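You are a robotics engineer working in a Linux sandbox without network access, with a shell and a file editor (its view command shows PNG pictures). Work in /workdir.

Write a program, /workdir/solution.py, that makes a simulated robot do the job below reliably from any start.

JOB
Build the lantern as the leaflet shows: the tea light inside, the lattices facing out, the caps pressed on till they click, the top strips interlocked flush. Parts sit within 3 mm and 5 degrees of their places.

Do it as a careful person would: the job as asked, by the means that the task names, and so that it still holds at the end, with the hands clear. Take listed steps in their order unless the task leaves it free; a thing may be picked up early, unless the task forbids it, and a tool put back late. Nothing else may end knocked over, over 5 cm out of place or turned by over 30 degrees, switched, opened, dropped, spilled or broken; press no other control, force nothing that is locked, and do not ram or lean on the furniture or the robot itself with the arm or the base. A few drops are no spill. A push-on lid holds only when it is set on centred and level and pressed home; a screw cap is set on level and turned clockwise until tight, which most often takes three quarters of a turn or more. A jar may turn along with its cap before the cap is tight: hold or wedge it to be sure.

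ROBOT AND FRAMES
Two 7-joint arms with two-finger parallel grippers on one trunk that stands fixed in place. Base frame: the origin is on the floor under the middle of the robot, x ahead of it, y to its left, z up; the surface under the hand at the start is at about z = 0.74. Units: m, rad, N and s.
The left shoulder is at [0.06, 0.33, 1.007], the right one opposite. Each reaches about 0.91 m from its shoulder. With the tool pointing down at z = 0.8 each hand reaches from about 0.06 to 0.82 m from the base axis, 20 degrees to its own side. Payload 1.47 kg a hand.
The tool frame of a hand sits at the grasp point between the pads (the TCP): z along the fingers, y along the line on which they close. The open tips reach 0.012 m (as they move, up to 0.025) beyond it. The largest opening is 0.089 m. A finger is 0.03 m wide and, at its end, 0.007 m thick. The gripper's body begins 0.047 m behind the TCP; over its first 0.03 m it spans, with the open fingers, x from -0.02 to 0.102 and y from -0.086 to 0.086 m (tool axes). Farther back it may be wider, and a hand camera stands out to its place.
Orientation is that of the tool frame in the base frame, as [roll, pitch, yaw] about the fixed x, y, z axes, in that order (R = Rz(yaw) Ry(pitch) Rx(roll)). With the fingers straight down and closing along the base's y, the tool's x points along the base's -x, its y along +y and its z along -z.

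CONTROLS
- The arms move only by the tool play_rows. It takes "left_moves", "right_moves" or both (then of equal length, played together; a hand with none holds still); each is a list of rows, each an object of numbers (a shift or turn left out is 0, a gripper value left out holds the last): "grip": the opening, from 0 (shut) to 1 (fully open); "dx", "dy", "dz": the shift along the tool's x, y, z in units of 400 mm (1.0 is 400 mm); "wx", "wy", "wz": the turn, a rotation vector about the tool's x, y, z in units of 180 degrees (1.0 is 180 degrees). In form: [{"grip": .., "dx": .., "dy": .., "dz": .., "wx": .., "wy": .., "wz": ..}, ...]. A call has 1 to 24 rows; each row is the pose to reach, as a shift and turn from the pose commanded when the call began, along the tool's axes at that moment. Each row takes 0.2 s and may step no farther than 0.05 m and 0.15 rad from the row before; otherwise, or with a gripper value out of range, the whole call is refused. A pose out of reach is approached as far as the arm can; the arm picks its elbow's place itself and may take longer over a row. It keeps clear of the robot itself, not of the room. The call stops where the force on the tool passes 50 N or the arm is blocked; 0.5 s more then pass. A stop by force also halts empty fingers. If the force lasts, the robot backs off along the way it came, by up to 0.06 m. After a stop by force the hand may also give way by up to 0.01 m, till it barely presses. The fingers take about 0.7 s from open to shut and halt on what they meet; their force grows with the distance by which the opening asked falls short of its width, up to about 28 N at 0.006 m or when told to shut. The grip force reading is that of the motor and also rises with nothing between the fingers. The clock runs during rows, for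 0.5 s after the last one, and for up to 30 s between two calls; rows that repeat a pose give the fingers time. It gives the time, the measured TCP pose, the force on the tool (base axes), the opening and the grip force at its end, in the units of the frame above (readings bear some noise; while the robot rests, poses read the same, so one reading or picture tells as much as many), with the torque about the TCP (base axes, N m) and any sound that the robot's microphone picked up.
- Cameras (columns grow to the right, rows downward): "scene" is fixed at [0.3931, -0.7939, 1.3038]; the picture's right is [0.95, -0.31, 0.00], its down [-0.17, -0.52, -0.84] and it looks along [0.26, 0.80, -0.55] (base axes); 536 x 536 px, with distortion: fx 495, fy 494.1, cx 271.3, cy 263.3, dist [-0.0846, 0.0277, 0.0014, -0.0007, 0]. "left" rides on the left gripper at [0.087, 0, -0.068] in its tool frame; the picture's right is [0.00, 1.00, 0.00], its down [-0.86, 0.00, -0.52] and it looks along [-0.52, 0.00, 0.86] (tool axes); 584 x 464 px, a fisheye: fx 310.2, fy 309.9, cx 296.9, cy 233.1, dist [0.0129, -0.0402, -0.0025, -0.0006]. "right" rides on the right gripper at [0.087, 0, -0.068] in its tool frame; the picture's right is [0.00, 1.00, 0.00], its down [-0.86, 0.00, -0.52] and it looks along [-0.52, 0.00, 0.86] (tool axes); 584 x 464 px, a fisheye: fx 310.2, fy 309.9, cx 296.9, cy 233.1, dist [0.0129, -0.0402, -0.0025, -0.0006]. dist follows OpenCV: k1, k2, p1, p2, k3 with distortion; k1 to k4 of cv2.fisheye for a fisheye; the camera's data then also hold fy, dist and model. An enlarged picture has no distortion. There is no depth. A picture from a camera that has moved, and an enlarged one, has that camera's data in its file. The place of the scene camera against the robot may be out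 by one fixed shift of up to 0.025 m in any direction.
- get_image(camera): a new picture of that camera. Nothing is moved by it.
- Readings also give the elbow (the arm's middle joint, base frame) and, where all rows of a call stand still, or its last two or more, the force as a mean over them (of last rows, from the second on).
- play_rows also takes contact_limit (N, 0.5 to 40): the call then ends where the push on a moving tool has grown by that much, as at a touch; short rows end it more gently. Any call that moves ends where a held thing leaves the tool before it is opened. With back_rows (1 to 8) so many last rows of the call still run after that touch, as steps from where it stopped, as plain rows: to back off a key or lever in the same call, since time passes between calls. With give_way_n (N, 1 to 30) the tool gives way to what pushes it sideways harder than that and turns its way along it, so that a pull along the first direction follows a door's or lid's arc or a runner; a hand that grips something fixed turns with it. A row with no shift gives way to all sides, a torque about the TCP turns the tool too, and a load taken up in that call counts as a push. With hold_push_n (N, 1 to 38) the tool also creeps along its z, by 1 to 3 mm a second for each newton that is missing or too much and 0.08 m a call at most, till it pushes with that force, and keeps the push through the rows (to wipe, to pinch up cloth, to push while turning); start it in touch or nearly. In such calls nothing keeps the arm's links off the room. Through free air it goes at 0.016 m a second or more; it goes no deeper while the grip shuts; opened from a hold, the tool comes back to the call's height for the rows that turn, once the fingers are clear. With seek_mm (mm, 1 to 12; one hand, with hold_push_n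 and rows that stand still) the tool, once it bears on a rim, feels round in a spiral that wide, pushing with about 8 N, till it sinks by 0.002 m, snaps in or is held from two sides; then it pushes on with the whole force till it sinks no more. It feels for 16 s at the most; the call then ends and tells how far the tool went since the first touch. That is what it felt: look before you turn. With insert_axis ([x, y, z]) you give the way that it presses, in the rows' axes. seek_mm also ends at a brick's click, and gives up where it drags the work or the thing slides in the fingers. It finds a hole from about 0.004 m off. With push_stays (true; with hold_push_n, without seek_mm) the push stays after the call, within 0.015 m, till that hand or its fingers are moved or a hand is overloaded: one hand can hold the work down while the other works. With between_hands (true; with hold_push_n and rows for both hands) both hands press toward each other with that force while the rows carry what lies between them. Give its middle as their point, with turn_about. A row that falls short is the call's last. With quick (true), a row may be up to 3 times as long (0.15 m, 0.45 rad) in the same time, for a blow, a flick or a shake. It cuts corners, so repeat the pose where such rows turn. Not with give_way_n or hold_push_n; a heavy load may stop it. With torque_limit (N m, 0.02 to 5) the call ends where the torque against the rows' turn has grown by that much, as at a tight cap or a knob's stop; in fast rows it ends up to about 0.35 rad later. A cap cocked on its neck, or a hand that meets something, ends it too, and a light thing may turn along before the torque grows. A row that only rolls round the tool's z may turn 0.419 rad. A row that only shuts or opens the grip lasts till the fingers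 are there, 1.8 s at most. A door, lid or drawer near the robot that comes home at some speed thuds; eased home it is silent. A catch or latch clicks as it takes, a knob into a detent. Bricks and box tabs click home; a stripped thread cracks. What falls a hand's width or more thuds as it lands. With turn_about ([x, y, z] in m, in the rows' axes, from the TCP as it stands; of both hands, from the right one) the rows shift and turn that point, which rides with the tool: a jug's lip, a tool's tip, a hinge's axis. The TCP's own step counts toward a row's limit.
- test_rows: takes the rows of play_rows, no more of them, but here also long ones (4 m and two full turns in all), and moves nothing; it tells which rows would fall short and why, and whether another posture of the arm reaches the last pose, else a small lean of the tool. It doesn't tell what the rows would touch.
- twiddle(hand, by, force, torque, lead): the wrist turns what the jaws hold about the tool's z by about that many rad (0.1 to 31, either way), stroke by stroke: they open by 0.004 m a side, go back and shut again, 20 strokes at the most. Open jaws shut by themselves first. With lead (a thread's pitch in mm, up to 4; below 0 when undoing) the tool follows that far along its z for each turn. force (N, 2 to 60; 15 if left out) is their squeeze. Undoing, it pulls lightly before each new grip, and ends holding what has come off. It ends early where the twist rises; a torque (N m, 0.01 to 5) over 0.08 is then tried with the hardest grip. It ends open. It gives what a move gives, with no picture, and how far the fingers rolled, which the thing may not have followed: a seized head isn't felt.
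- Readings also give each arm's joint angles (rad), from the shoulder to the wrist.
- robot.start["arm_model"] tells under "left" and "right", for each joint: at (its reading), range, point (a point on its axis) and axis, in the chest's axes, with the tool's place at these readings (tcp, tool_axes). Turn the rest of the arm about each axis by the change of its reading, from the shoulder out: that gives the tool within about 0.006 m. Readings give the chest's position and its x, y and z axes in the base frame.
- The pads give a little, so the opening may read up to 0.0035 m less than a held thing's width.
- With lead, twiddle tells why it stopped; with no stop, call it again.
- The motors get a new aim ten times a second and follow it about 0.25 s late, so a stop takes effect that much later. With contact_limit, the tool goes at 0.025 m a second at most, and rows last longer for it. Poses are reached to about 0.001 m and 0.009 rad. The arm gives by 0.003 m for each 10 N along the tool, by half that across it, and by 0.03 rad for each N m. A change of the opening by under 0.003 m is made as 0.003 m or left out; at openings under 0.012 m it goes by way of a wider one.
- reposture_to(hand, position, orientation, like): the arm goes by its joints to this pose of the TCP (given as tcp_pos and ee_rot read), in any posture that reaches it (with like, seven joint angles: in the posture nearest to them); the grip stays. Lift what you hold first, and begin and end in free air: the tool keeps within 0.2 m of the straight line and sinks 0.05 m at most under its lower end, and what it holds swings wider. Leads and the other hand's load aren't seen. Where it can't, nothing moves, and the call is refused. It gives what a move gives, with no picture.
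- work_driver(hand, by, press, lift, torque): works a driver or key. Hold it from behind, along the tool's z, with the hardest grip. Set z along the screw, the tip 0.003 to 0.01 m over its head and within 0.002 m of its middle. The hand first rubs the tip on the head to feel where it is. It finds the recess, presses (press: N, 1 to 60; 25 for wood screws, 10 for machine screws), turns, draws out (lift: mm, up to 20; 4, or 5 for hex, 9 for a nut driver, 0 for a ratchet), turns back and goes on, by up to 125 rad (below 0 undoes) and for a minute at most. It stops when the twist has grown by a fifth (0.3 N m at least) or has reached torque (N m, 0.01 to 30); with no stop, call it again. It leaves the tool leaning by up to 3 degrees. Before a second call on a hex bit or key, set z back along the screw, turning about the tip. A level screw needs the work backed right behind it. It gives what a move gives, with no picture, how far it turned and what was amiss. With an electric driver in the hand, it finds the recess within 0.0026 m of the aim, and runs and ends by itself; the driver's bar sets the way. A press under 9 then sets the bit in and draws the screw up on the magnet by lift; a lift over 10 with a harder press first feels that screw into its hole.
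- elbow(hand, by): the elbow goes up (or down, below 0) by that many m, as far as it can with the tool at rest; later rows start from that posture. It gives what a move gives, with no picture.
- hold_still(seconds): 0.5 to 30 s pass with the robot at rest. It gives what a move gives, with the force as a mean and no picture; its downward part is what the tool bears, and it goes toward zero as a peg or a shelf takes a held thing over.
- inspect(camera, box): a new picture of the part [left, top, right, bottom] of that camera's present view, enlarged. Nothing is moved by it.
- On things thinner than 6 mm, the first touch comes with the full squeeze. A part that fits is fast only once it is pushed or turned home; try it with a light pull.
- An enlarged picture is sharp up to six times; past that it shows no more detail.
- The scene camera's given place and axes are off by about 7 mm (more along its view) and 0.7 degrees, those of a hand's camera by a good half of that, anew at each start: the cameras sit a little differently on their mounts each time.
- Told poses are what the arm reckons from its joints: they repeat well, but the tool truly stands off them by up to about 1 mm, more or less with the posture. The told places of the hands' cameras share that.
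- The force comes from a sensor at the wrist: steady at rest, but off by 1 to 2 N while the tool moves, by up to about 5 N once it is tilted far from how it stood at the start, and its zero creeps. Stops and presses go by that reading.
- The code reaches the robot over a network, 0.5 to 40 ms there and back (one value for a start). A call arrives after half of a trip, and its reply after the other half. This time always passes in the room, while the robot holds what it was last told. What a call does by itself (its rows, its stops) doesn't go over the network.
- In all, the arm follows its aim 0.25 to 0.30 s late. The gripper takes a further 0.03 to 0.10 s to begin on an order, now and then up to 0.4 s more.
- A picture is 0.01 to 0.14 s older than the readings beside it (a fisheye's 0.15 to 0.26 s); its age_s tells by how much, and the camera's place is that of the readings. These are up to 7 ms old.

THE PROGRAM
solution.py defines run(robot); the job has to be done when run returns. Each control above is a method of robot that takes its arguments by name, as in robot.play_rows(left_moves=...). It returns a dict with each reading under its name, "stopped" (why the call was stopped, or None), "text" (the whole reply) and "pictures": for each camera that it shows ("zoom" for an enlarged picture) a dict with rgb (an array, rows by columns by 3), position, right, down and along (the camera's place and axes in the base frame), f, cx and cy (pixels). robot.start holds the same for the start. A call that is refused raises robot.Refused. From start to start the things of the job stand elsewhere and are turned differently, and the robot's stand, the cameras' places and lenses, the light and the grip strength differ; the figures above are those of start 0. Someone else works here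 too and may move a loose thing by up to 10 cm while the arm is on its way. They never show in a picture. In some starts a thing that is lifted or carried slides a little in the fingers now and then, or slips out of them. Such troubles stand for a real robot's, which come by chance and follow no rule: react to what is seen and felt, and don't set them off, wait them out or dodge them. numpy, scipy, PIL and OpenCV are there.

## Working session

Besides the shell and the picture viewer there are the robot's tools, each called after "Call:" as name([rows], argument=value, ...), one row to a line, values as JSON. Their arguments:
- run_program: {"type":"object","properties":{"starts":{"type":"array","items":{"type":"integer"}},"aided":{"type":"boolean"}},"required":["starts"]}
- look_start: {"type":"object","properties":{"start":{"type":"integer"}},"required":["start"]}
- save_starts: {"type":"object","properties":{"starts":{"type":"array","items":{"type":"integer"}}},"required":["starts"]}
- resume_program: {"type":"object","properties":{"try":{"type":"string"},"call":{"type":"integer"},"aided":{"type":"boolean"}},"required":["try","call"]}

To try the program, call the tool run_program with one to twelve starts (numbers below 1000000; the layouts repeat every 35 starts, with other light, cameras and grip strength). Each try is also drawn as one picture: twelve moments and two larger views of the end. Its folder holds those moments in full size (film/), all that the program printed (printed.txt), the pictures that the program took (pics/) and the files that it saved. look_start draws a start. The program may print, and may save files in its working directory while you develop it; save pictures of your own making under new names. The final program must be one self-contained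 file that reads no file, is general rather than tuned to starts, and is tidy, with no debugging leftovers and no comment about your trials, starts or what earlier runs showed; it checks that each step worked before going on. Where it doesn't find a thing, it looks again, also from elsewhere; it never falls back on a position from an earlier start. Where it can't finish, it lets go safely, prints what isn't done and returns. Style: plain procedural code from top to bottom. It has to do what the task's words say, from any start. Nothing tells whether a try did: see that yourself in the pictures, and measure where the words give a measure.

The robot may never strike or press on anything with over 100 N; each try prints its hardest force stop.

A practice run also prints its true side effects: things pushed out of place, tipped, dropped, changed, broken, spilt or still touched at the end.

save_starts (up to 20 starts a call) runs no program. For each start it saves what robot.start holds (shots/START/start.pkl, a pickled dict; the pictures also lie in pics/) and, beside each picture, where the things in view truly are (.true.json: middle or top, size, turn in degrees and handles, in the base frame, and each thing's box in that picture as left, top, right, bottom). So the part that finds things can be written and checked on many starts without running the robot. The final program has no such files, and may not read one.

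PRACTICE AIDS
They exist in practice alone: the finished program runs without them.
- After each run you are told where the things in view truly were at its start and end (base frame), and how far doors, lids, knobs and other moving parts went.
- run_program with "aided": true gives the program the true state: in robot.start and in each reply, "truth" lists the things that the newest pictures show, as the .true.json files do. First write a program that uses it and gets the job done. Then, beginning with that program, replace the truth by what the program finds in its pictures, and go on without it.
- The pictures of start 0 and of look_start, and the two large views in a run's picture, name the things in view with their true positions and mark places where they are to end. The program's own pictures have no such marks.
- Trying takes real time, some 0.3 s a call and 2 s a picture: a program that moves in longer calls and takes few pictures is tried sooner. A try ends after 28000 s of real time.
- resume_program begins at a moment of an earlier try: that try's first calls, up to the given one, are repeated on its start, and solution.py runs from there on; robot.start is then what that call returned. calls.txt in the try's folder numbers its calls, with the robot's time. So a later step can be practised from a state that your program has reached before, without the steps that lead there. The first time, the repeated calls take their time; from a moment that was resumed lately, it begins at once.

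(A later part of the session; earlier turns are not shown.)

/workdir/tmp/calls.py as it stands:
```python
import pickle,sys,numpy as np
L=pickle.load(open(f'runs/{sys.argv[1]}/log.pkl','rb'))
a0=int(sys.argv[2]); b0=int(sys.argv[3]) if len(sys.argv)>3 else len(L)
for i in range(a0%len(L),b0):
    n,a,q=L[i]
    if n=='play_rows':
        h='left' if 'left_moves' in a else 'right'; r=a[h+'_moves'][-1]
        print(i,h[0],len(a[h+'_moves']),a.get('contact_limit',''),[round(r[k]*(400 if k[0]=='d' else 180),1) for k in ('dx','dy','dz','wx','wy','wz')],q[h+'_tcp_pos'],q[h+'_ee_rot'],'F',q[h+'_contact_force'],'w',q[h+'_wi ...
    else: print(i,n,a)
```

```bash
cd /workdir && ls && wc -l src/*.py && cat tmp/build.sh && python3 tmp/calls.py 030_start48 200 | cut -c1-220 | head -150
```

```text
pics
runs
shots
solution.py
src
start0
tmp
    74 src/a_geom.py
   140 src/b_shapes.py
   171 src/c_fit.py
    97 src/d_arm.py
    73 src/e_map.py
   121 src/f_find.py
   175 src/g_move.py
   238 src/h_look.py
   187 src/i_plan.py
   479 src/j_work.py
   296 src/k_lost.py
   177 src/l_right.py
    71 src/z_run.py
  2299 total
#!/bin/bash
# usage: build.sh [extra files appended]
cd /workdir; cat src/*.py "$@" > solution.py; python3 -c "import ast;ast.parse(open('solution.py').read())"
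14 l 14 3 [0.0, -0.0, 40.0, 0.0, 0.0, 0.0] [0.732, 0.3702, 0.7775] [3.14, 0.002, 1.572] F [0.0, 0.5, -0.2] w 0.0  ["stopped in row 13 (left hand): the force on the tool changed by as much as was asked; the commanded pose
15 l 6  [40.3, 4.8, -0.0, -0.1, -0.1, -0.0] [0.738, 0.4086, 0.7768] [3.133, 0.005, 1.573] F [-0.8, -2.9, 8.1] w 0.0  
16 l 6  [48.0, 0.1, -0.1, 0.0, 0.0, 0.0] [0.7362, 0.4594, 0.7689] [3.138, 0.0, 1.573] F [0.1, 0.8, 2.9] w 0.0  
17 l 6  [48.0, -8.4, -0.1, 0.0, 0.0, 0.0] [0.7286, 0.5089, 0.7689] [3.133, 0.0, 1.574] F [0.6, 1.0, 7.4] w 0.0  
18 l 6  [48.0, -15.6, -0.1, 0.0, 0.0, 0.0] [0.7126, 0.5544, 0.7687] [3.136, 0.002, 1.572] F [-0.6, -1.3, 6.6] w 0.0  
19 l 6  [48.0, -3.9, -0.1, 0.0, 0.0, 0.0] [0.7083, 0.6014, 0.769] [3.136, 0.002, 1.571] F [-1.9, -2.9, 9.5] w 0.0  
20 l 3  [28.4, -2.4, -0.1, 0.0, 0.0, 0.0] [0.7077, 0.6163, 0.7687] [3.141, 0.002, 1.573] F [-0.1, -0.5, 2.3] w 0.0  ['stops so far: 1, the hardest at 50 N', 'stopped in row 3 (left hand): the force on the tool passed its
21 l 5  [-0.1, 0.0, -40.0, 0.0, 0.0, 0.0] [0.7074, 0.616, 0.8093] [3.14, 0.002, 1.573] F [-0.2, 0.4, -0.4] w 0.0  ['stops so far: 1, the hardest at 50 N']
22 l 22  [-61.8, -29.9, -83.6, 7.3, 26.8, 118.3] [0.6775, 0.5543, 0.8924] [-2.754, -0.105, -0.547] F [0.1, 0.4, -0.4] w 0.0888  ['stops so far: 1, the hardest at 50 N']
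23 inspect {'camera': 'left', 'box': [118, 0, 496, 378]}
24 l 11  [-22.8, -69.7, 12.6, -17.0, -2.9, -46.3] [0.6926, 0.6264, 0.9051] [3.091, -0.195, 0.262] F [-0.3, -0.2, -0.2] w 0.0888  ['stops so far: 1, the hardest at 50 N']
25 inspect {'camera': 'left', 'box': [134, 27, 498, 392]}
26 l 12  [-48.4, -43.3, 0.9, -8.5, 8.4, -59.9] [0.6357, 0.6555, 0.8923] [2.75, -0.101, 1.333] F [-0.4, 0.0, -0.1] w 0.0888  ['stops so far: 1, the hardest at 50 N']
27 inspect {'camera': 'left', 'box': [72, 38, 443, 410]}
28 l 16  [-89.7, 39.4, 7.7, 13.2, 39.8, -50.4] [0.6533, 0.5585, 0.8916] [2.691, -0.414, 2.456] F [0.0, 0.2, -0.5] w 0.0888  ['stops so far: 1, the hardest at 50 N']
29 get_image {'camera': 'left'}
30 l 9  [-48.5, 12.9, 92.7, 20.9, -27.4, 14.6] [0.6963, 0.5903, 0.8005] [3.138, 0.0, 2.091] F [-0.2, 0.3, -0.5] w 0.0  ['stops so far: 1, the hardest at 50 N']
31 l 14 3 [0.0, -0.1, 40.0, 0.0, 0.0, 0.0] [0.6968, 0.5901, 0.769] [3.138, 0.0, 2.091] F [-0.3, 0.0, 0.7] w 0.0  ['stops so far: 1, the hardest at 50 N', "stopped in row 14 (left hand): the force on the tool changed by a
32 l 6  [41.9, 6.0, 0.0, -0.1, -0.0, 0.1] [0.6815, 0.6314, 0.7691] [3.131, 0.0, 2.093] F [-1.1, 0.4, 7.9] w 0.0  ['stops so far: 1, the hardest at 50 N']
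33 l 5  [0.0, 0.1, -40.0, 0.0, 0.0, 0.0] [0.68, 0.6294, 0.8019] [3.138, 0.0, 2.091] F [0.0, -0.1, -0.1] w 0.0  ['stops so far: 1, the hardest at 50 N']
34 l 24  [-45.5, -29.9, -65.3, -2.6, 26.9, 136.4] [0.6767, 0.575, 0.8674] [-2.808, -0.162, -0.347] F [-0.4, -0.1, -0.4] w 0.0888  ['stops so far: 1, the hardest at 50 N']
35 l 3  [2.1, 2.4, -6.3, 1.6, 0.6, 11.5] [0.6764, 0.5706, 0.8727] [-2.752, -0.101, -0.539] F [-0.3, 0.3, -0.1] w 0.0888  ['stops so far: 1, the hardest at 50 N']
36 inspect {'camera': 'left', 'box': [114, 0, 495, 380]}
37 l 10  [-22.3, -70.7, 10.1, -17.1, -2.8, -46.2] [0.692, 0.6415, 0.888] [3.089, -0.192, 0.263] F [0.1, 0.4, -0.1] w 0.0888  ['stops so far: 1, the hardest at 50 N']
38 inspect {'camera': 'left', 'box': [131, 25, 500, 395]}
39 l 12  [-48.2, -43.7, -0.8, -8.5, 8.5, -59.9] [0.6353, 0.6721, 0.8773] [2.754, -0.101, 1.33] F [-0.2, 0.2, 0.0] w 0.0888  ['stops so far: 1, the hardest at 50 N']
40 inspect {'camera': 'left', 'box': [71, 38, 445, 412]}
41 l 16  [-89.8, 39.6, 6.8, 13.1, 39.8, -50.5] [0.6515, 0.575, 0.877] [2.693, -0.409, 2.448] F [-0.2, 0.5, -0.3] w 0.0888  ['stops so far: 1, the hardest at 50 N']
42 get_image {'camera': 'left'}
43 l 24  [55.0, 39.0, 99.6, -38.2, -69.2, 45.8] [0.6402, 0.6847, 0.831] [2.173, 0.057, 1.079] F [0.0, -0.1, -0.5] w 0.0497  ['stops so far: 1, the hardest at 50 N']
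44 l 6  [12.1, -55.4, 31.5, -6.6, -2.4, 5.3] [0.6389, 0.696, 0.7683] [2.059, 0.0, 0.995] F [0.1, 0.2, -0.8] w 0.0497  ['stops so far: 1, the hardest at 50 N']
45 inspect {'camera': 'left', 'box': [166, 129, 433, 396]}
46 l 2  [-0.9, 0.4, 9.1, 0.0, -0.1, 0.0] [0.646, 0.6907, 0.7637] [2.058, 0.0, 0.993] F [0.0, -0.1, -0.6] w 0.0497  ['stops so far: 1, the hardest at 50 N']
47 l 6 5 [0.1, 0.0, 30.0, -0.0, 0.0, 0.0] [0.6677, 0.6758, 0.7498] [2.06, 0.0, 0.993] F [-0.1, 0.0, -0.3] w 0.0497  ['stops so far: 1, the hardest at 50 N']
48 get_image {'camera': 'left'}
49 l 1  [0.0, 0.0, 0.0, -0.0, 0.0, 0.0] [0.6684, 0.6768, 0.7538] [2.039, 0.0, 0.991] F [-1.5, -0.1, 4.8] w 0.012  ['stops so far: 1, the hardest at 50 N']
50 get_image {'camera': 'left'}
51 get_image {'camera': 'scene'}
52 l 13 10 [-0.0, 57.1, -30.4, -0.0, 0.0, 0.0] [0.6675, 0.6761, 0.8142] [2.059, 0.0, 0.993] F [0.4, -0.3, -0.7] w 0.006  ['stops so far: 1, the hardest at 50 N']
53 l 24  [-359.4, 243.9, 11.4, 30.7, -5.8, 92.9] [0.5749, 0.3079, 1.025] [-2.838, -0.677, -0.611] F [0.0, 0.6, -0.7] w 0.006  ['stops so far: 1, the hardest at 50 N']
54 l 24  [89.8, 465.8, 19.9, -9.2, -39.8, 113.7] [0.4602, -0.149, 0.957] [-3.138, 0.698, -2.356] F [-0.3, 0.0, -0.1] w 0.006  ['stops so far: 1, the hardest at 50 N']
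55 l 5  [87.5, 0.0, 104.3, 0.0, -0.0, 0.0] [0.4609, -0.148, 0.8202] [-3.138, 0.698, -2.356] F [0.0, 0.3, -0.4] w 0.006  ['stops so far: 1, the hardest at 50 N']
56 inspect {'camera': 'left', 'box': [142, 146, 459, 464]}
57 l 2  [3.0, -2.7, 0.7, -0.1, 0.1, -0.0] [0.4613, -0.1516, 0.8181] [-3.138, 0.696, -2.356] F [-0.3, 0.4, 0.1] w 0.006  ['stops so far: 1, the hardest at 50 N']
58 l 4 3 [11.5, -0.0, 13.8, 0.0, 0.0, 0.0] [0.4613, -0.1513, 0.8101] [-3.14, 0.7, -2.356] F [-0.2, 0.3, 1.0] w 0.006  ['stops so far: 1, the hardest at 50 N', "stopped in row 4 (left hand): the force on the tool changed 
59 l 1  [0.0, 0.0, 0.0, 0.0, 0.0, 0.0] [0.4612, -0.1512, 0.81] [-3.14, 0.7, -2.356] F [-0.3, 0.6, -0.2] w 0.02  ['stops so far: 1, the hardest at 50 N']
60 l 5  [0.2, 0.1, -40.0, 0.0, 0.0, 0.0] [0.4431, -0.1695, 0.8402] [-3.14, 0.7, -2.356] F [0.0, 0.2, -0.2] w 0.02  ['stops so far: 1, the hardest at 50 N']
61 l 24  [-364.6, 409.6, 39.2, -26.2, 16.7, -112.6] [0.3689, 0.3351, 1.045] [-2.925, -0.105, -0.363] F [0.2, 0.2, -0.2] w 0.02  ['stops so far: 1, the hardest at 50 N']
62 l 14  [-121.9, -247.2, -35.4, -8.3, -11.8, -59.9] [0.3294, 0.6002, 1.1201] [3.14, 0.0, 0.698] F [-0.3, 0.2, -0.3] w 0.02  ['stops so far: 1, the hardest at 50 N']
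63 reposture_to {'hand': 'left', 'position': [0.33, 0.6, 1.12], 'orientation': [3.141592653589793, 0.0, 0.7000000000000002], 'like': [0.0, -0.4, 0.65, 1.9, 0.25, 1.55, 0.0]}
64 r 14  [-145.6, -452.4, 177.0, 11.4, 0.5, 4.9] [0.5096, -0.1595, 0.9442] [-2.944, 0.005, -0.784] F [0.3, -0.5, 0.3] w 0.0888  ['stops so far: 1, the hardest at 50 N']
65 get_image {'camera': 'right'}
66 r 11  [-45.6, -86.9, 22.2, -31.2, 8.8, -30.8] [0.5409, -0.064, 0.939] [2.754, -0.105, -0.239] F [0.5, -0.1, 0.1] w 0.0888  ['stops so far: 1, the hardest at 50 N']
67 inspect {'camera': 'right', 'box': [55, 36, 440, 421]}
68 r 19  [-81.4, 28.5, 2.4, 9.1, 33.8, -82.9] [0.455, -0.071, 0.9399] [2.756, -0.099, 1.328] F [0.7, -0.2, 0.1] w 0.0888  ['stops so far: 1, the hardest at 50 N']
69 inspect {'camera': 'right', 'box': [55, 35, 439, 419]}
70 r 22  [-522.8, 93.4, -214.4, 8.2, -25.9, 113.3] [0.3285, -0.6003, 1.1198] [-3.138, 0.0, -0.7] F [0.4, -0.1, 0.2] w 0.0888  ['stops so far: 1, the hardest at 50 N']
71 l 24  [-320.1, 536.7, 153.9, -2.3, 12.9, 149.8] [0.431, -0.0171, 0.9659] [-2.99, -0.072, -1.93] F [0.4, 0.7, -0.2] w 0.0888  ['stops so far: 1, the hardest at 50 N']
72 l 5  [88.4, -46.3, 39.5, 1.6, 0.3, 25.0] [0.448, -0.1196, 0.9405] [-2.944, 0.003, -2.362] F [-0.2, 0.2, -0.5] w 0.0888  ['stops so far: 1, the hardest at 50 N']
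73 get_image {'camera': 'left'}
74 l 3  [-51.0, -16.9, 57.4, -11.4, 0.1, 0.0] [0.5037, -0.1032, 0.8876] [3.136, -0.005, -2.36] F [0.3, 0.3, -0.6] w 0.0196  ['stops so far: 1, the hardest at 50 N']
75 inspect {'camera': 'left', 'box': [160, 104, 434, 379]}
76 l 2  [-1.9, -3.1, 8.2, 0.3, -0.3, -0.1] [0.507, -0.1044, 0.8794] [-3.138, 0.002, -2.359] F [0.2, 0.3, -0.3] w 0.0196  ['stops so far: 1, the hardest at 50 N']
77 l 7 5 [0.1, 0.1, 30.0, 0.0, 0.0, 0.0] [0.507, -0.1039, 0.8493] [-3.14, 0.002, -2.359] F [-0.1, 0.2, -0.1] w 0.0196  ['stops so far: 1, the hardest at 50 N']
78 l 1  [0.0, 0.0, 0.0, 0.0, 0.0, 0.0] [0.5072, -0.1038, 0.8496] [-3.14, 0.002, -2.359] F [0.0, 0.4, 0.0] w 0.006  ['stops so far: 1, the hardest at 50 N']
79 l 5 10 [-0.0, -0.0, -22.0, 0.0, 0.0, 0.0] [0.5069, -0.1041, 0.8718] [-3.138, 0.002, -2.359] F [0.1, 0.0, -0.6] w 0.006  ['stops so far: 1, the hardest at 50 N']
80 l 24  [-108.1, 74.8, -179.9, -0.2, -0.1, -121.0] [0.5301, 0.025, 1.052] [-3.14, -0.003, -0.25] F [0.0, 0.3, -0.2] w 0.006  ['stops so far: 1, the hardest at 50 N']
81 l 11  [-4.1, -58.2, 21.2, 0.0, -0.1, -53.8] [0.5402, 0.0831, 1.03] [3.141, -0.002, 0.691] F [0.0, 0.2, -0.8] w 0.006  ['stops so far: 1, the hardest at 50 N']
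82 inspect {'camera': 'left', 'box': [117, 73, 490, 446]}
83 l 2  [0.3, 1.8, -0.2, 0.0, 0.0, 0.0] [0.5415, 0.0811, 1.0307] [3.141, -0.002, 0.691] F [0.0, 0.4, -0.4] w 0.006  ['stops so far: 1, the hardest at 50 N']
84 l 15 3 [-0.0, -0.0, 29.0, 0.0, 0.0, 0.0] [0.5419, 0.0814, 1.0017] [3.141, -0.002, 0.691] F [0.0, 0.4, -0.8] w 0.006  ['stops so far: 1, the hardest at 50 N']
85 inspect {'camera': 'left', 'box': [117, 75, 487, 445]}
86 l 2  [0.4, 0.4, -0.2, 0.0, 0.0, 0.0] [0.5418, 0.0814, 1.0018] [3.141, -0.002, 0.691] F [0.1, 0.5, -0.6] w 0.006  ['stops so far: 1, the hardest at 50 N']
87 l 7 3 [-0.0, -0.0, 13.9, 0.0, 0.0, 0.0] [0.542, 0.0813, 0.9879] [3.141, -0.002, 0.691] F [-0.3, 0.0, -0.3] w 0.006  ['stops so far: 1, the hardest at 50 N']
88 l 23 3 [-0.1, -0.0, 111.0, 0.0, 0.0, 0.0] [0.5421, 0.0812, 0.877] [3.141, -0.002, 0.691] F [0.1, 0.1, -0.6] w 0.006  ['stops so far: 1, the hardest at 50 N']
89 l 6 3 [-0.0, -0.0, 10.1, 0.0, 0.0, 0.0] [0.5421, 0.0813, 0.8717] [3.141, -0.002, 0.691] F [-0.1, 0.5, 0.1] w 0.006  ['stops so far: 1, the hardest at 50 N', "stopped in row 5 (left hand): the force on the tool changed
90 l 1  [0.0, 0.0, 0.0, 0.0, 0.0, 0.0] [0.5421, 0.0813, 0.8717] [3.141, -0.002, 0.691] F [-0.2, 0.2, -0.2] w 0.02  ['stops so far: 1, the hardest at 50 N']
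91 l 5  [-0.0, -0.0, -40.0, 0.0, 0.0, 0.0] [0.5422, 0.0808, 0.9118] [3.141, -0.002, 0.691] F [-0.3, 0.3, -0.6] w 0.02  ['stops so far: 1, the hardest at 50 N']
92 inspect {'camera': 'left', 'box': [127, 82, 474, 429]}
```

```bash
cd /workdir && cat runs/030_start48/trace.txt | cut -c1-250 | head -100; cat runs/030_start48/printed.txt | cut -c1-250 | head -50
```

```text
== call 1 step t=424 wall=296
aside frame left -0.0 [0.61 0.52] [0.48 0.49] [0. 0. 1.]
    #1 frame m=1.00 [-1.47 -1.5  -1.71  0.    0.19  0.16]
  width 0.0281 [0.4, 0.2, -0.1] 28.1 [ 0.83  0.99 -0.56 -1.6  -1.   -5.23]
    #2 frame m=0.93 [ 0.54  0.39 -0.97  0.17 -0.13  0.17]
== call 13 step t=448 wall=323
drag panel left 33 [0.706, 0.37] [-0.026, 0.26, 0.0] -1.0
  filling 0.4 15
  fits [1.05 1.05 1.05 1.05 1.05 1.05 1.05 0.68] [1.05 1.05 1.05 0.49 0.47]
    #3 panel m=1.00 [ 0.  0. -0. -0. -0.  0.]
    #4 panel m=1.00 [ 0.  0. -0. -0. -0.  0.]
    #5 panel m=1.00 [ 0.  0. -0. -0. -0.  0.]
    #6 panel m=1.00 [ 0.  0. -0. -0. -0.  0.]
  lattice 0 0 348 780 0.71806085
found panel 1.0 [0.6963, 0.5904, 0.7431] [ 0. -1.  0.] False
== call 30 step t=488 wall=372
drag panel left 6 [0.696, 0.59] [-0.016, 0.04, 0.0] -1.0
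  filling 0.36 8
  fits [1.05 1.05 1.05 1.05 0.58 0.58 0.53 0.53] [1.05 1.05 0.5  0.53 0.51]
    #7 panel m=1.00 [ 0.  0. -0.  0. -0. -0.]
    #8 panel m=1.00 [ 0.  0. -0.  0. -0. -0.]
    #9 panel m=1.00 [ 0.  0. -0.  0. -0. -0.]
    #10 panel m=1.00 [ 0.  0. -0.  0. -0. -0.]
  lattice 367 780 0 0 0.71806085
found panel 1.0 [0.681, 0.6246, 0.7431] [-0. -1.  0.] False
== call 43 step t=540 wall=431
aside panel left 1.27 [0.74 0.63] [ 0.5  -0.11] [0. 0. 1.]
    #11 panel m=1.00 [ 0.38 -0.09  1.6  -0.12 -0.13  0.11]
  width 0.012 [-1.5, -0.1, 4.8] 27.4 [  0.59   3.58  -0.77 -20.49  -2.57   1.33]
    #12 panel m=1.00 [-4.43  0.62 -1.36 -0.06 -0.12  0.04]
  unwind left [-1.73 -0.45  0.71  1.91  0.29  1.58 -0.37] 1.0
  filling 0.39 2
  fits [1.04 1.04 1.04 1.04 1.04 1.04 1.04 1.04] [1.04 1.04 1.04 1.04 1.04]
    #13 panel m=0.99 [ 0.  0.  0. -0. -0. -0.]
    #14 panel m=0.99 [ 0.  0.  0. -0. -0. -0.]
    #15 panel m=0.99 [ 0.  0.  0. -0. -0. -0.]
    #16 panel m=0.99 [ 0.  0.  0. -0. -0. -0.]
  lattice -133 195 82 195 0.71806085
found panel 0.99 [0.5061, -0.1033, 0.8021] [-0.  0.  1.] False
== call 74 step t=619 wall=497
panel left -0.0 0
    #17 panel m=0.92 [0.35 0.03 0.11 0.02 0.12 0.07]
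  width 0.006 [0.0, 0.4, 0.0] 27.2 [-0.82 -1.09 -0.44  1.59 -2.    1.32]
    #18 lantern m=0.95 [-0.01 -1.35 -1.67  0.05  0.21  0.1 ]
    #18 lantern m=0.88 [ 0.3  -0.14  0.05  0.    0.01  0.22]
    #18 panel m=0.98 [ 0.6   0.72  0.5   0.06 -0.14 -0.08]
  align [ 0.46 -2.62  0.24  0.45  3.36  6.18]
    #19 lantern m=0.95 [ 0.7   0.34 -0.86  0.14  0.05 -0.04]
    #19 lantern m=0.89 [ 0.19 -0.27 -0.   -0.04  0.01  0.24]
    #19 panel m=0.97 [ 0.82  0.56  0.32  0.14 -0.07  0.01]
  align [ 0.64 -0.63  0.23 -0.1   1.76  7.3 ]
  down 3 0.8 [-0.1, 0.5, 0.1]
    #20 lantern m=0.97 [-0.23  0.1  -0.49  0.18  0.14  0.02]
    #20 lantern m=0.96 [-0.12 -0.08 -0.08  0.03  0.08  0.06]
    #20 panel m=1.00 [-0.02  0.04 -0.03 -0.04  0.   -0.04]
  seat 1.0 [-0.02  0.04 -0.03 -0.04  0.   -0.04]
! seated
WALL {'hold_still': 1, 'play_rows': 161, 'inspect': 12, 'get_image': 4, 'reposture_to': 1}
93 ! seated
```

```bash
cd /workdir && cat src/a_geom.py src/b_shapes.py src/c_fit.py
```

```text
import functools
import itertools

import cv2
import numpy as np
from scipy import ndimage, sparse
from scipy.sparse import csgraph
from scipy.spatial.transform import Rotation

MM = 0.001
DEG = np.pi / 180
UP = np.array([0.0, 0.0, 1.0])


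# ---------------------------------------------------------------- poses (4 x 4 matrices)

def pose(position=(0, 0, 0), rotation=None):
    T = np.eye(4)
    T[:3, 3] = position
    if rotation is not None:
        T[:3, :3] = rotation
    return T


def turn(vector):
    return Rotation.from_rotvec(vector).as_matrix()


def level(x, y, z, yaw=0.0):
    return pose((x, y, z), turn(UP * yaw))


def inverse(T):
    return pose(-T[:3, :3].T @ T[:3, 3], T[:3, :3].T)


def apply(T, points):
    return np.asarray(points) @ T[:3, :3].T + T[:3, 3]


def shifted(T, shift):
    moved = np.array(T)
    moved[..., :3, 3] += shift
    return moved


def from_vector(v):
    return pose(v[:3], turn(v[3:]))


def to_vector(T):
    return np.r_[T[:3, 3], Rotation.from_matrix(T[:3, :3]).as_rotvec()]


def near(A, B, shift, angle):
    """Whether two poses differ by less than that shift and turn."""
    change = to_vector(inverse(A) @ B)
    return np.linalg.norm(change[:3]) < shift and np.linalg.norm(change[3:]) < angle


def yaw_of(T):
    return np.arctan2(T[1, 0] - T[0, 1], T[0, 0] + T[1, 1])


def wrap(angle, period=2 * np.pi):
    return (angle + period / 2) % period - period / 2


def unit(v):
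    return v / (np.linalg.norm(v, axis=-1, keepdims=True) + 1e-12)


def dot(a, b):
    return (a * b).sum(-1)


# ---------------------------------------------------------------- the kit's parts
# A shape has sample points on its edges (to match with pictures) and boxes (its solid).
# Its origin is the middle of the face that it rests on, with z up. Drawings are in mm.

def outline(half_x, half_y, corner=0.0, at=(0, 0)):
    """A rectangle, anticlockwise, with its corners cut."""
    x, y, c = half_x, half_y, corner
    points = [(x, y), (-x, y), (-x, -y), (x, -y)]
    if c:
        points = [(x, y - c), (x - c, y), (c - x, y), (-x, y - c), (-x, c - y), (c - x, -y), (x - c, -y), (x, c - y)]
    return np.array(points, float) + at


def circle(radius, at=(0, 0)):
    a = np.arange(32) * np.pi / 16
    return radius * np.c_[np.cos(a), np.sin(a)] + at


def loft(rings, rounding=0.0, hole=False, rims=(True, True), sides=True):
    """Convex edges (start, end, two face normals, rounding) of a solid or hole through (outline, z) rings."""
    P = np.array([np.c_[ring, np.full(len(ring), z)] for ring, z in rings])
    if hole:
        P = P[:, ::-1]
    Q = np.roll(P, -1, axis=1)
    walls = unit(np.cross(Q[:-1] - P[:-1] + Q[1:] - P[1:], P[1:] - P[:-1]))
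    lid = np.broadcast_to(UP, P[:1].shape)
    faces = np.concatenate([-lid, walls, lid])
    edges = []
    for k in range(len(P)):
        if (k > 0 or rims[0]) and (k < len(P) - 1 or rims[1]):
            edges += zip(P[k], Q[k], faces[k + 1], faces[k])
        if sides and k < len(P) - 1:
            edges += zip(P[k], P[k + 1], np.roll(walls[k], 1, axis=0), walls[k])
    return [(a, b, m, n, rounding) for a, b, m, n in edges if np.cross(m, n) @ (b - a) > 1e-6]


def prism(ring, low, high, rounding=0.0, **how):
    return loft([(ring, low), (ring, high)], rounding, **how)


def lathe(profile, **how):
    return loft([(circle(radius), z) for radius, z in profile], **how)


def box(x0, x1, y0, y1, z0, z1):
    """A box as its pose and half sizes."""
    low, high = np.array([x0, y0, z0]) * MM, np.array([x1, y1, z1]) * MM
    return pose((low + high) / 2), np.abs(high - low) / 2


def round_boxes(radius, low, high):
    """Boxes that fill an upright cylinder from inside."""
    T, half = box(-0.92 * radius, 0.92 * radius, -0.38 * radius, 0.38 * radius, low, high)
    return [(level(0, 0, 0, k * np.pi / 4) @ T, half) for k in range(4)]


def placed(T, boxes, grow=0.0):
    return [(T @ B, half + grow) for B, half in boxes]


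def shape(edges, boxes, spacing, axes=np.eye(3)):
    rows = []
    for a, b, m, n, rounding in edges:
        length = np.linalg.norm(b - a)
        count = max(1, int(length / spacing))
        for f in (np.arange(count) + 0.5) / count:
            rows.append((axes @ (a + f * (b - a)) * MM, axes @ (b - a) / length, axes @ m, axes @ n,
                         rounding * MM, length / count / spacing))
    names = ("points", "tangents", "normals_a", "normals_b", "rounding", "weights")
    return dict(zip(names, map(np.array, zip(*rows))), boxes=boxes)


CORNERS = [(55, 55), (-55, 55), (-55, -55), (55, -55)]


def base_shape():
    edges = prism(outline(74, 74, 3), 0, 22, 1.0)
    edges += prism(circle(20), 16, 22, hole=True, rims=(False, True), sides=False)
    for at in CORNERS:
        edges += prism(outline(7.4, 7.4, at=at), 6, 22, 0.7, hole=True, rims=(False, True))
    return shape(edges, [box(-74, 74, -74, 74, 0, 22)], 2.5)


def light_shape():
    edges = lathe([(19, 0), (19, 17.5), (17.5, 19)])
    edges += lathe([(3, 19), (4.5, 26), (3.5, 33), (0.5, 40)], rims=(False, False))
    return shape(edges, round_boxes(19, 0, 19) + round_boxes(4, 19, 38), 2.0)


def post_shape():
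    """It rests on its shoulder; the grooves face +x and +y."""
    g, d = 3.7, 6
    section = np.array([(11, -11), (11, -g), (d, -g), (d, g), (11, g), (11, 11), (g, 11), (g, d), (-g, d),
                        (-g, 11), (-11, 11), (-11, -11)], float)
    edges = prism(section, 0, 125, 0.6) + prism(outline(7, 7), -13, 0, 0.8, rims=(True, False))
    edges += lathe([(5, 125), (5, 148), (3, 150)], rims=(False, True))
    boxes = [box(-11, d, -11, d, 0, 125), box(d, 11, -11, -g, 0, 125), box(-11, -g, d, 11, 0, 125),
             box(g, 11, g, 11, 0, 125), box(-7, 7, -7, 7, -13, 0)]
    return shape(edges, boxes + round_boxes(5, 125, 150), 2.5)


def panel_shape():
    """Its lattice faces -y."""
    return shape(prism(outline(48.5, 3, 0.9), 0, 124, 0.8), [box(-48.5, 48.5, -3, 3, 0, 124)], 2.5)


def frame_shape():
    side = [(42, -42)]
    for y in (-21, 21):
        side += [(42, y - 4.4), (56.5, y - 4.4), (56.5, y + 4.4), (42, y + 4.4)]
    inner = np.concatenate([np.array(side, float) @ turn(UP * k * np.pi / 2)[:2, :2].T for k in range(4)])
    edges = prism(outline(70, 70, 3), 0, 14, 0.8) + prism(inner, 6, 14, 0.8, hole=True, rims=(False, True))
    edges += prism(outline(42, 42), 0, 6, 0.8, hole=True, rims=(True, False))
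    for at in CORNERS:
        edges += prism(circle(5.7, at), 0, 14, hole=True, rims=(False, True), sides=False)
    boxes = []
    for k in range(4):
        boxes += placed(level(0, 0, 0, k * np.pi / 2), [box(42, 70, -70, 70, 0, 14)])
    return shape(edges, boxes, 2.5)


def cap_shape():
    edges = lathe([(10, 0), (10, 11.5), (9.6, 13.6), (8.6, 15.5), (7, 17), (5, 18.2), (2.6, 18.9), (0.3, 19.2)], rims=(True, False))
    return shape(edges, round_boxes(10, 0, 14) + round_boxes(6, 14, 18), 1.5)


def strip_shape(notches_up):
    side = [(56, -8), (56, 8)]
    for x in (21, -21):
        side += [(x + 4.3, 8), (x + 4.3, 0), (x - 4.3, 0), (x - 4.3, 8)]
    side = np.array(side + [(-56, 8), (-56, -8)], float) * (1 if notches_up else -1) + (0, 8)
    kept = (0, 8) if notches_up else (8, 16)
    boxes = [box(-56, 56, -4, 4, *kept)] + [box(a, b, -4, 4, 0, 16) for a, b in ((-56, -25.3), (-16.7, 16.7), (25.3, 56))]
    return shape(prism(side, -4, 4, 1.0), boxes, 2.0, turn((np.pi / 2, 0, 0)))


SHAPES = {"base": base_shape(), "light": light_shape(), "post": post_shape(), "panel": panel_shape(),
          "frame": frame_shape(), "cap": cap_shape(), "lower strip": strip_shape(True), "upper strip": strip_shape(False)}


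# ---------------------------------------------------------------- fitting a shape to a picture

def told_camera(picture):
    axes = np.c_[picture["right"], picture["down"], picture["along"]]
    return pose(picture["position"], Rotation.from_matrix(axes).as_matrix())


def pixels(picture, local):
    """Where points, given in the camera's axes, show in the picture."""
    x, y, z = local[..., 0], local[..., 1], local[..., 2]
    if picture.get("model") == "fisheye":
        radius = np.hypot(x, y) + 1e-9
        angle = np.minimum(np.arctan2(radius, z), 1.2)
        scale = angle * (1 + sum(k * angle ** (2 * i + 2) for i, k in enumerate(picture["dist"]))) / radius
    else:
        scale = 1 / np.maximum(z, 1e-3)
    return np.stack([picture["cx"] + picture["f"] * x * scale,
                     picture["cy"] + picture.get("fy", picture["f"]) * y * scale], axis=-1)


def project(picture, points):
    return pixels(picture, apply(inverse(picture["camera"]), points))


def inside(picture, uv, border=3):
    rows, columns = picture["rgb"].shape[:2]
    return (uv[..., 0] > border) & (uv[..., 0] < columns - border) & (uv[..., 1] > border) & (uv[..., 1] < rows - border)


def ray_hits(eye, rays, T, half):
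    """After how many of their lengths the rays from the eye enter the box (infinite if they miss it)."""
    origin, rays = (eye - T[:3, 3]) @ T[:3, :3], rays @ T[:3, :3] + 1e-12
    a, b = (-half - origin) / rays, (half - origin) / rays
    enter, leave = np.minimum(a, b).max(axis=-1), np.maximum(a, b).min(axis=-1)
    return np.where((enter < leave) & (leave > 0), enter, np.inf)


def hidden(eye, points, boxes):
    """Which of the points lie behind one of the boxes, seen from the eye."""
    result = np.zeros(len(points), bool)
    for T, half in boxes:
        result |= ray_hits(eye, points - eye, T, half) < 1
    return result


def visible_edges(picture, form, T, screens):
    """The shape's edge points that show in the picture: places (own axes), pixel normals and weights."""
    eye = apply(inverse(T), picture["camera"][:3, 3])
    a, b, tangents, rounding = form["normals_a"], form["normals_b"], form["tangents"], form["rounding"][:, None]
    sight = unit(eye - form["points"])
    facing_a, facing_b, bend = (a * sight).sum(1), (b * sight).sum(1), (a * b).sum(1)
    contour = (facing_a > 0) != (facing_b > 0)
    crease = (facing_a > 0) & (facing_b > 0) & (bend < 0.6)
    across = np.cross(tangents, sight)
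    outward = unit(across) * np.sign((across * (a + b)).sum(1))[:, None]
    points = form["points"] + rounding * (np.where(contour[:, None], outward, unit(a + b)) - (a + b) / (1 + bend[:, None]))
    keep = np.flatnonzero((contour | crease) & (np.linalg.norm(across, axis=1) > 0.15))
    keep = keep[inside(picture, project(picture, apply(T, points[keep])))]
    keep = keep[~hidden(eye, points[keep], placed(np.eye(4), form["boxes"], -0.75 * MM) + placed(inverse(T), screens))]
    along = project(picture, apply(T, points[keep] + tangents[keep] * MM)) - project(picture, apply(T, points[keep]))
    weights = form["weights"] * np.linalg.norm(across, axis=1) * np.where(contour, 1.0, 0.6)
    return points[keep], unit(along[:, ::-1] * (1, -1)), weights[keep]


def edge_strength(gradient, brightness):
    contrast = gradient / (brightness + 25)
    return contrast ** 2 / (contrast ** 2 + 0.035 ** 2)


def edge_maps(picture):
    """How strong an edge runs through each pixel, for eight directions, blurred widely and narrowly."""
    if "edge_maps" not in picture:
        image = cv2.GaussianBlur(picture["rgb"].astype(np.float32), (0, 0), 1.1)
        gx, gy = cv2.Sobel(image, -1, 1, 0, scale=1 / 8), cv2.Sobel(image, -1, 0, 1, scale=1 / 8)
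        xx, xy, yy = (gx * gx).mean(2), (gx * gy).mean(2), (gy * gy).mean(2)
        strength = edge_strength(np.sqrt(xx + yy) / 1.5, image.mean(2))
        maps = []
        for angle in np.arange(8) * np.pi / 8:
            c, s = float(np.cos(angle)), float(np.sin(angle))
            maps.append(strength * ((c * c * xx + 2 * c * s * xy + s * s * yy) / (xx + yy + 1e-6)) ** 4)
        picture["edge_maps"] = [np.array([cv2.GaussianBlur(m, (0, 0), blur) for m in maps]) for blur in (3.5, 1.2)]
    return picture["edge_maps"]


def edge_slopes(picture, points, normals, pivot):
    """By how many pixels each edge point moves along its normal for a unit shift or turn in the axes of pivot."""
    local = apply(inverse(pivot), points)
    uv = project(picture, points)
    return np.array([dot(project(picture, apply(pivot @ from_vector(d), local)) - uv, normals) for d in np.eye(6) * 1e-5]).T / 1e-5


def telling(slopes, weights, spread):
    """Weights (their sum is 1) that give the few edges which alone fix some direction their due."""
    scaled = slopes * spread * np.sqrt(weights)[:, None] / 8
    leverage = dot(scaled @ np.linalg.inv(scaled.T @ scaled + np.eye(6)), scaled)
    return (weights / weights.sum() + leverage / leverage.sum()) / 2


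def search_pose(picture, form, T, pivot, spread, screens):
    """The best match among many poses round T; spread is their deviation in the axes of pivot."""
    points, normals, weights = visible_edges(picture, form, T, screens)
    if len(points) < 8:
        return T
    weights = telling(edge_slopes(picture, apply(T, points), normals, pivot), weights, spread)
    some, counts = np.unique(np.searchsorted(np.cumsum(weights), (np.arange(260) + 0.5) / 260), return_counts=True)
    points = apply(inverse(pivot) @ T, points[some])
    directions = np.round(np.arctan2(normals[some, 1], normals[some, 0]) * 8 / np.pi).astype(int) % 8
    to_camera = inverse(picture["camera"]) @ pivot

    def best(draws, maps, count):
        moves = draws * spread
        moved = points @ Rotation.from_rotvec(moves[:, 3:]).as_matrix().transpose(0, 2, 1) + moves[:, None, :3]
        uv = pixels(picture, apply(to_camera, moved))
        at = np.clip(np.round(uv).astype(int), 0, np.array(maps.shape[:0:-1]) - 1)
        scores = (maps[directions, at[..., 1], at[..., 0]] * inside(picture, uv)) @ counts
        return draws[np.argsort(-scores * (1 - 0.005 * dot(draws, draws)))[:count]]

    random = np.random.default_rng(0)
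    wide, narrow = edge_maps(picture)
    draws = best(random.normal(size=(5000, 6)) * random.uniform(0.3, 1.3, (5000, 1)), wide, 60)
    for scale, maps, count in ((0.3, wide, 40), (0.15, narrow, 25), (0.06, narrow, 10), (0.03, narrow, 1)):
        draws = best(np.r_[draws, np.repeat(draws, 30, axis=0) + scale * random.normal(size=(30 * len(draws), 6))], maps, count)
    return pivot @ from_vector(draws[0] * spread) @ inverse(pivot) @ T


def edge_peaks(picture, uv, normals):
    """The edges that cross each point's normal: their offsets in pixels and their strengths."""
    steps = np.arange(-8, 8.1, 0.5)
    image = cv2.GaussianBlur(picture["rgb"].astype(np.float32), (0, 0), 0.7)
    profile = 0
    for side in (-2, -1, 0, 1, 2):
        at = (uv + side * normals[:, ::-1] * (1, -1))[:, None] + steps[:, None] * normals[:, None]
        profile += cv2.remap(image, at.astype(np.float32), None, cv2.INTER_CUBIC, borderMode=cv2.BORDER_REPLICATE) / 5
    slope = np.sqrt(((profile[:, 3:] - profile[:, :-3]) ** 2).mean(2)) / 1.5
    before, here, after = slope[:, :-2], slope[:, 1:-1], slope[:, 2:]
    peak = (here > before) & (here >= after)
    offsets = steps[2:-3] + 0.25 + peak * 0.25 * (after - before) / (2 * here - before - after + 1e-9)
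    strengths = edge_strength(here, profile[:, 2:-3].mean(2)) * peak
    return offsets, strengths * np.sqrt(here / (here.max(axis=1, keepdims=True) + 1e-9))


def edges_found(picture, points, normals):
    """For each edge point, how surely the picture shows an edge there (0 to 1)."""
    offsets, strengths = edge_peaks(picture, project(picture, points), normals)
    return np.minimum((strengths * (abs(offsets) < 1.6)).max(axis=1) / 0.4, 1)


def fit_shape(picture, form, guess, spread, screens=(), pivot=None, search=True):
    """Move a shape onto its edges in the picture. Returns its pose and the share of its edges that were found.
    spread: how far off the guess may be, in mm and degrees, in its own axes or those of pivot."""
    pivot = guess if pivot is None else pivot
    spread = np.array(spread) * ([MM] * 3 + [DEG] * 3)
    T = search_pose(picture, form, guess, pivot, spread, screens) if search else guess
    for widths in ((2.5, 2.0, 1.6, 1.3), (1.6, 1.3, 1.0, 1.0), (1.0, 0.9, 0.8, 0.8)):
        points, normals, weights = visible_edges(picture, form, T, screens)
        if len(points) < 8:
            return T, 0.0
        slopes = edge_slopes(picture, apply(T, points), normals, pivot)
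        offsets, strengths = edge_peaks(picture, project(picture, apply(T, points)), normals)
        so_far, step = to_vector(inverse(pivot) @ T @ inverse(guess) @ pivot), np.zeros(6)
        for width in widths:
            pull = strengths * np.exp(-0.5 * ((offsets - (slopes @ step)[:, None]) / width) ** 2)
            total = pull.sum(1)
            trust = weights * total / (total + 0.15) / (2.0 * width) ** 2
            aims = (pull * offsets).sum(1) / (total + 1e-9)
            step = np.linalg.solve(slopes.T @ (slopes * trust[:, None]) + np.diag(spread ** -2),
                                   slopes.T @ (trust * aims) - so_far / spread ** 2)
        T = from_vector(to_vector(pivot @ from_vector(step) @ inverse(pivot) @ T))
    return T, edges_found(picture, apply(T, points), normals) @ telling(slopes, weights, spread)
```

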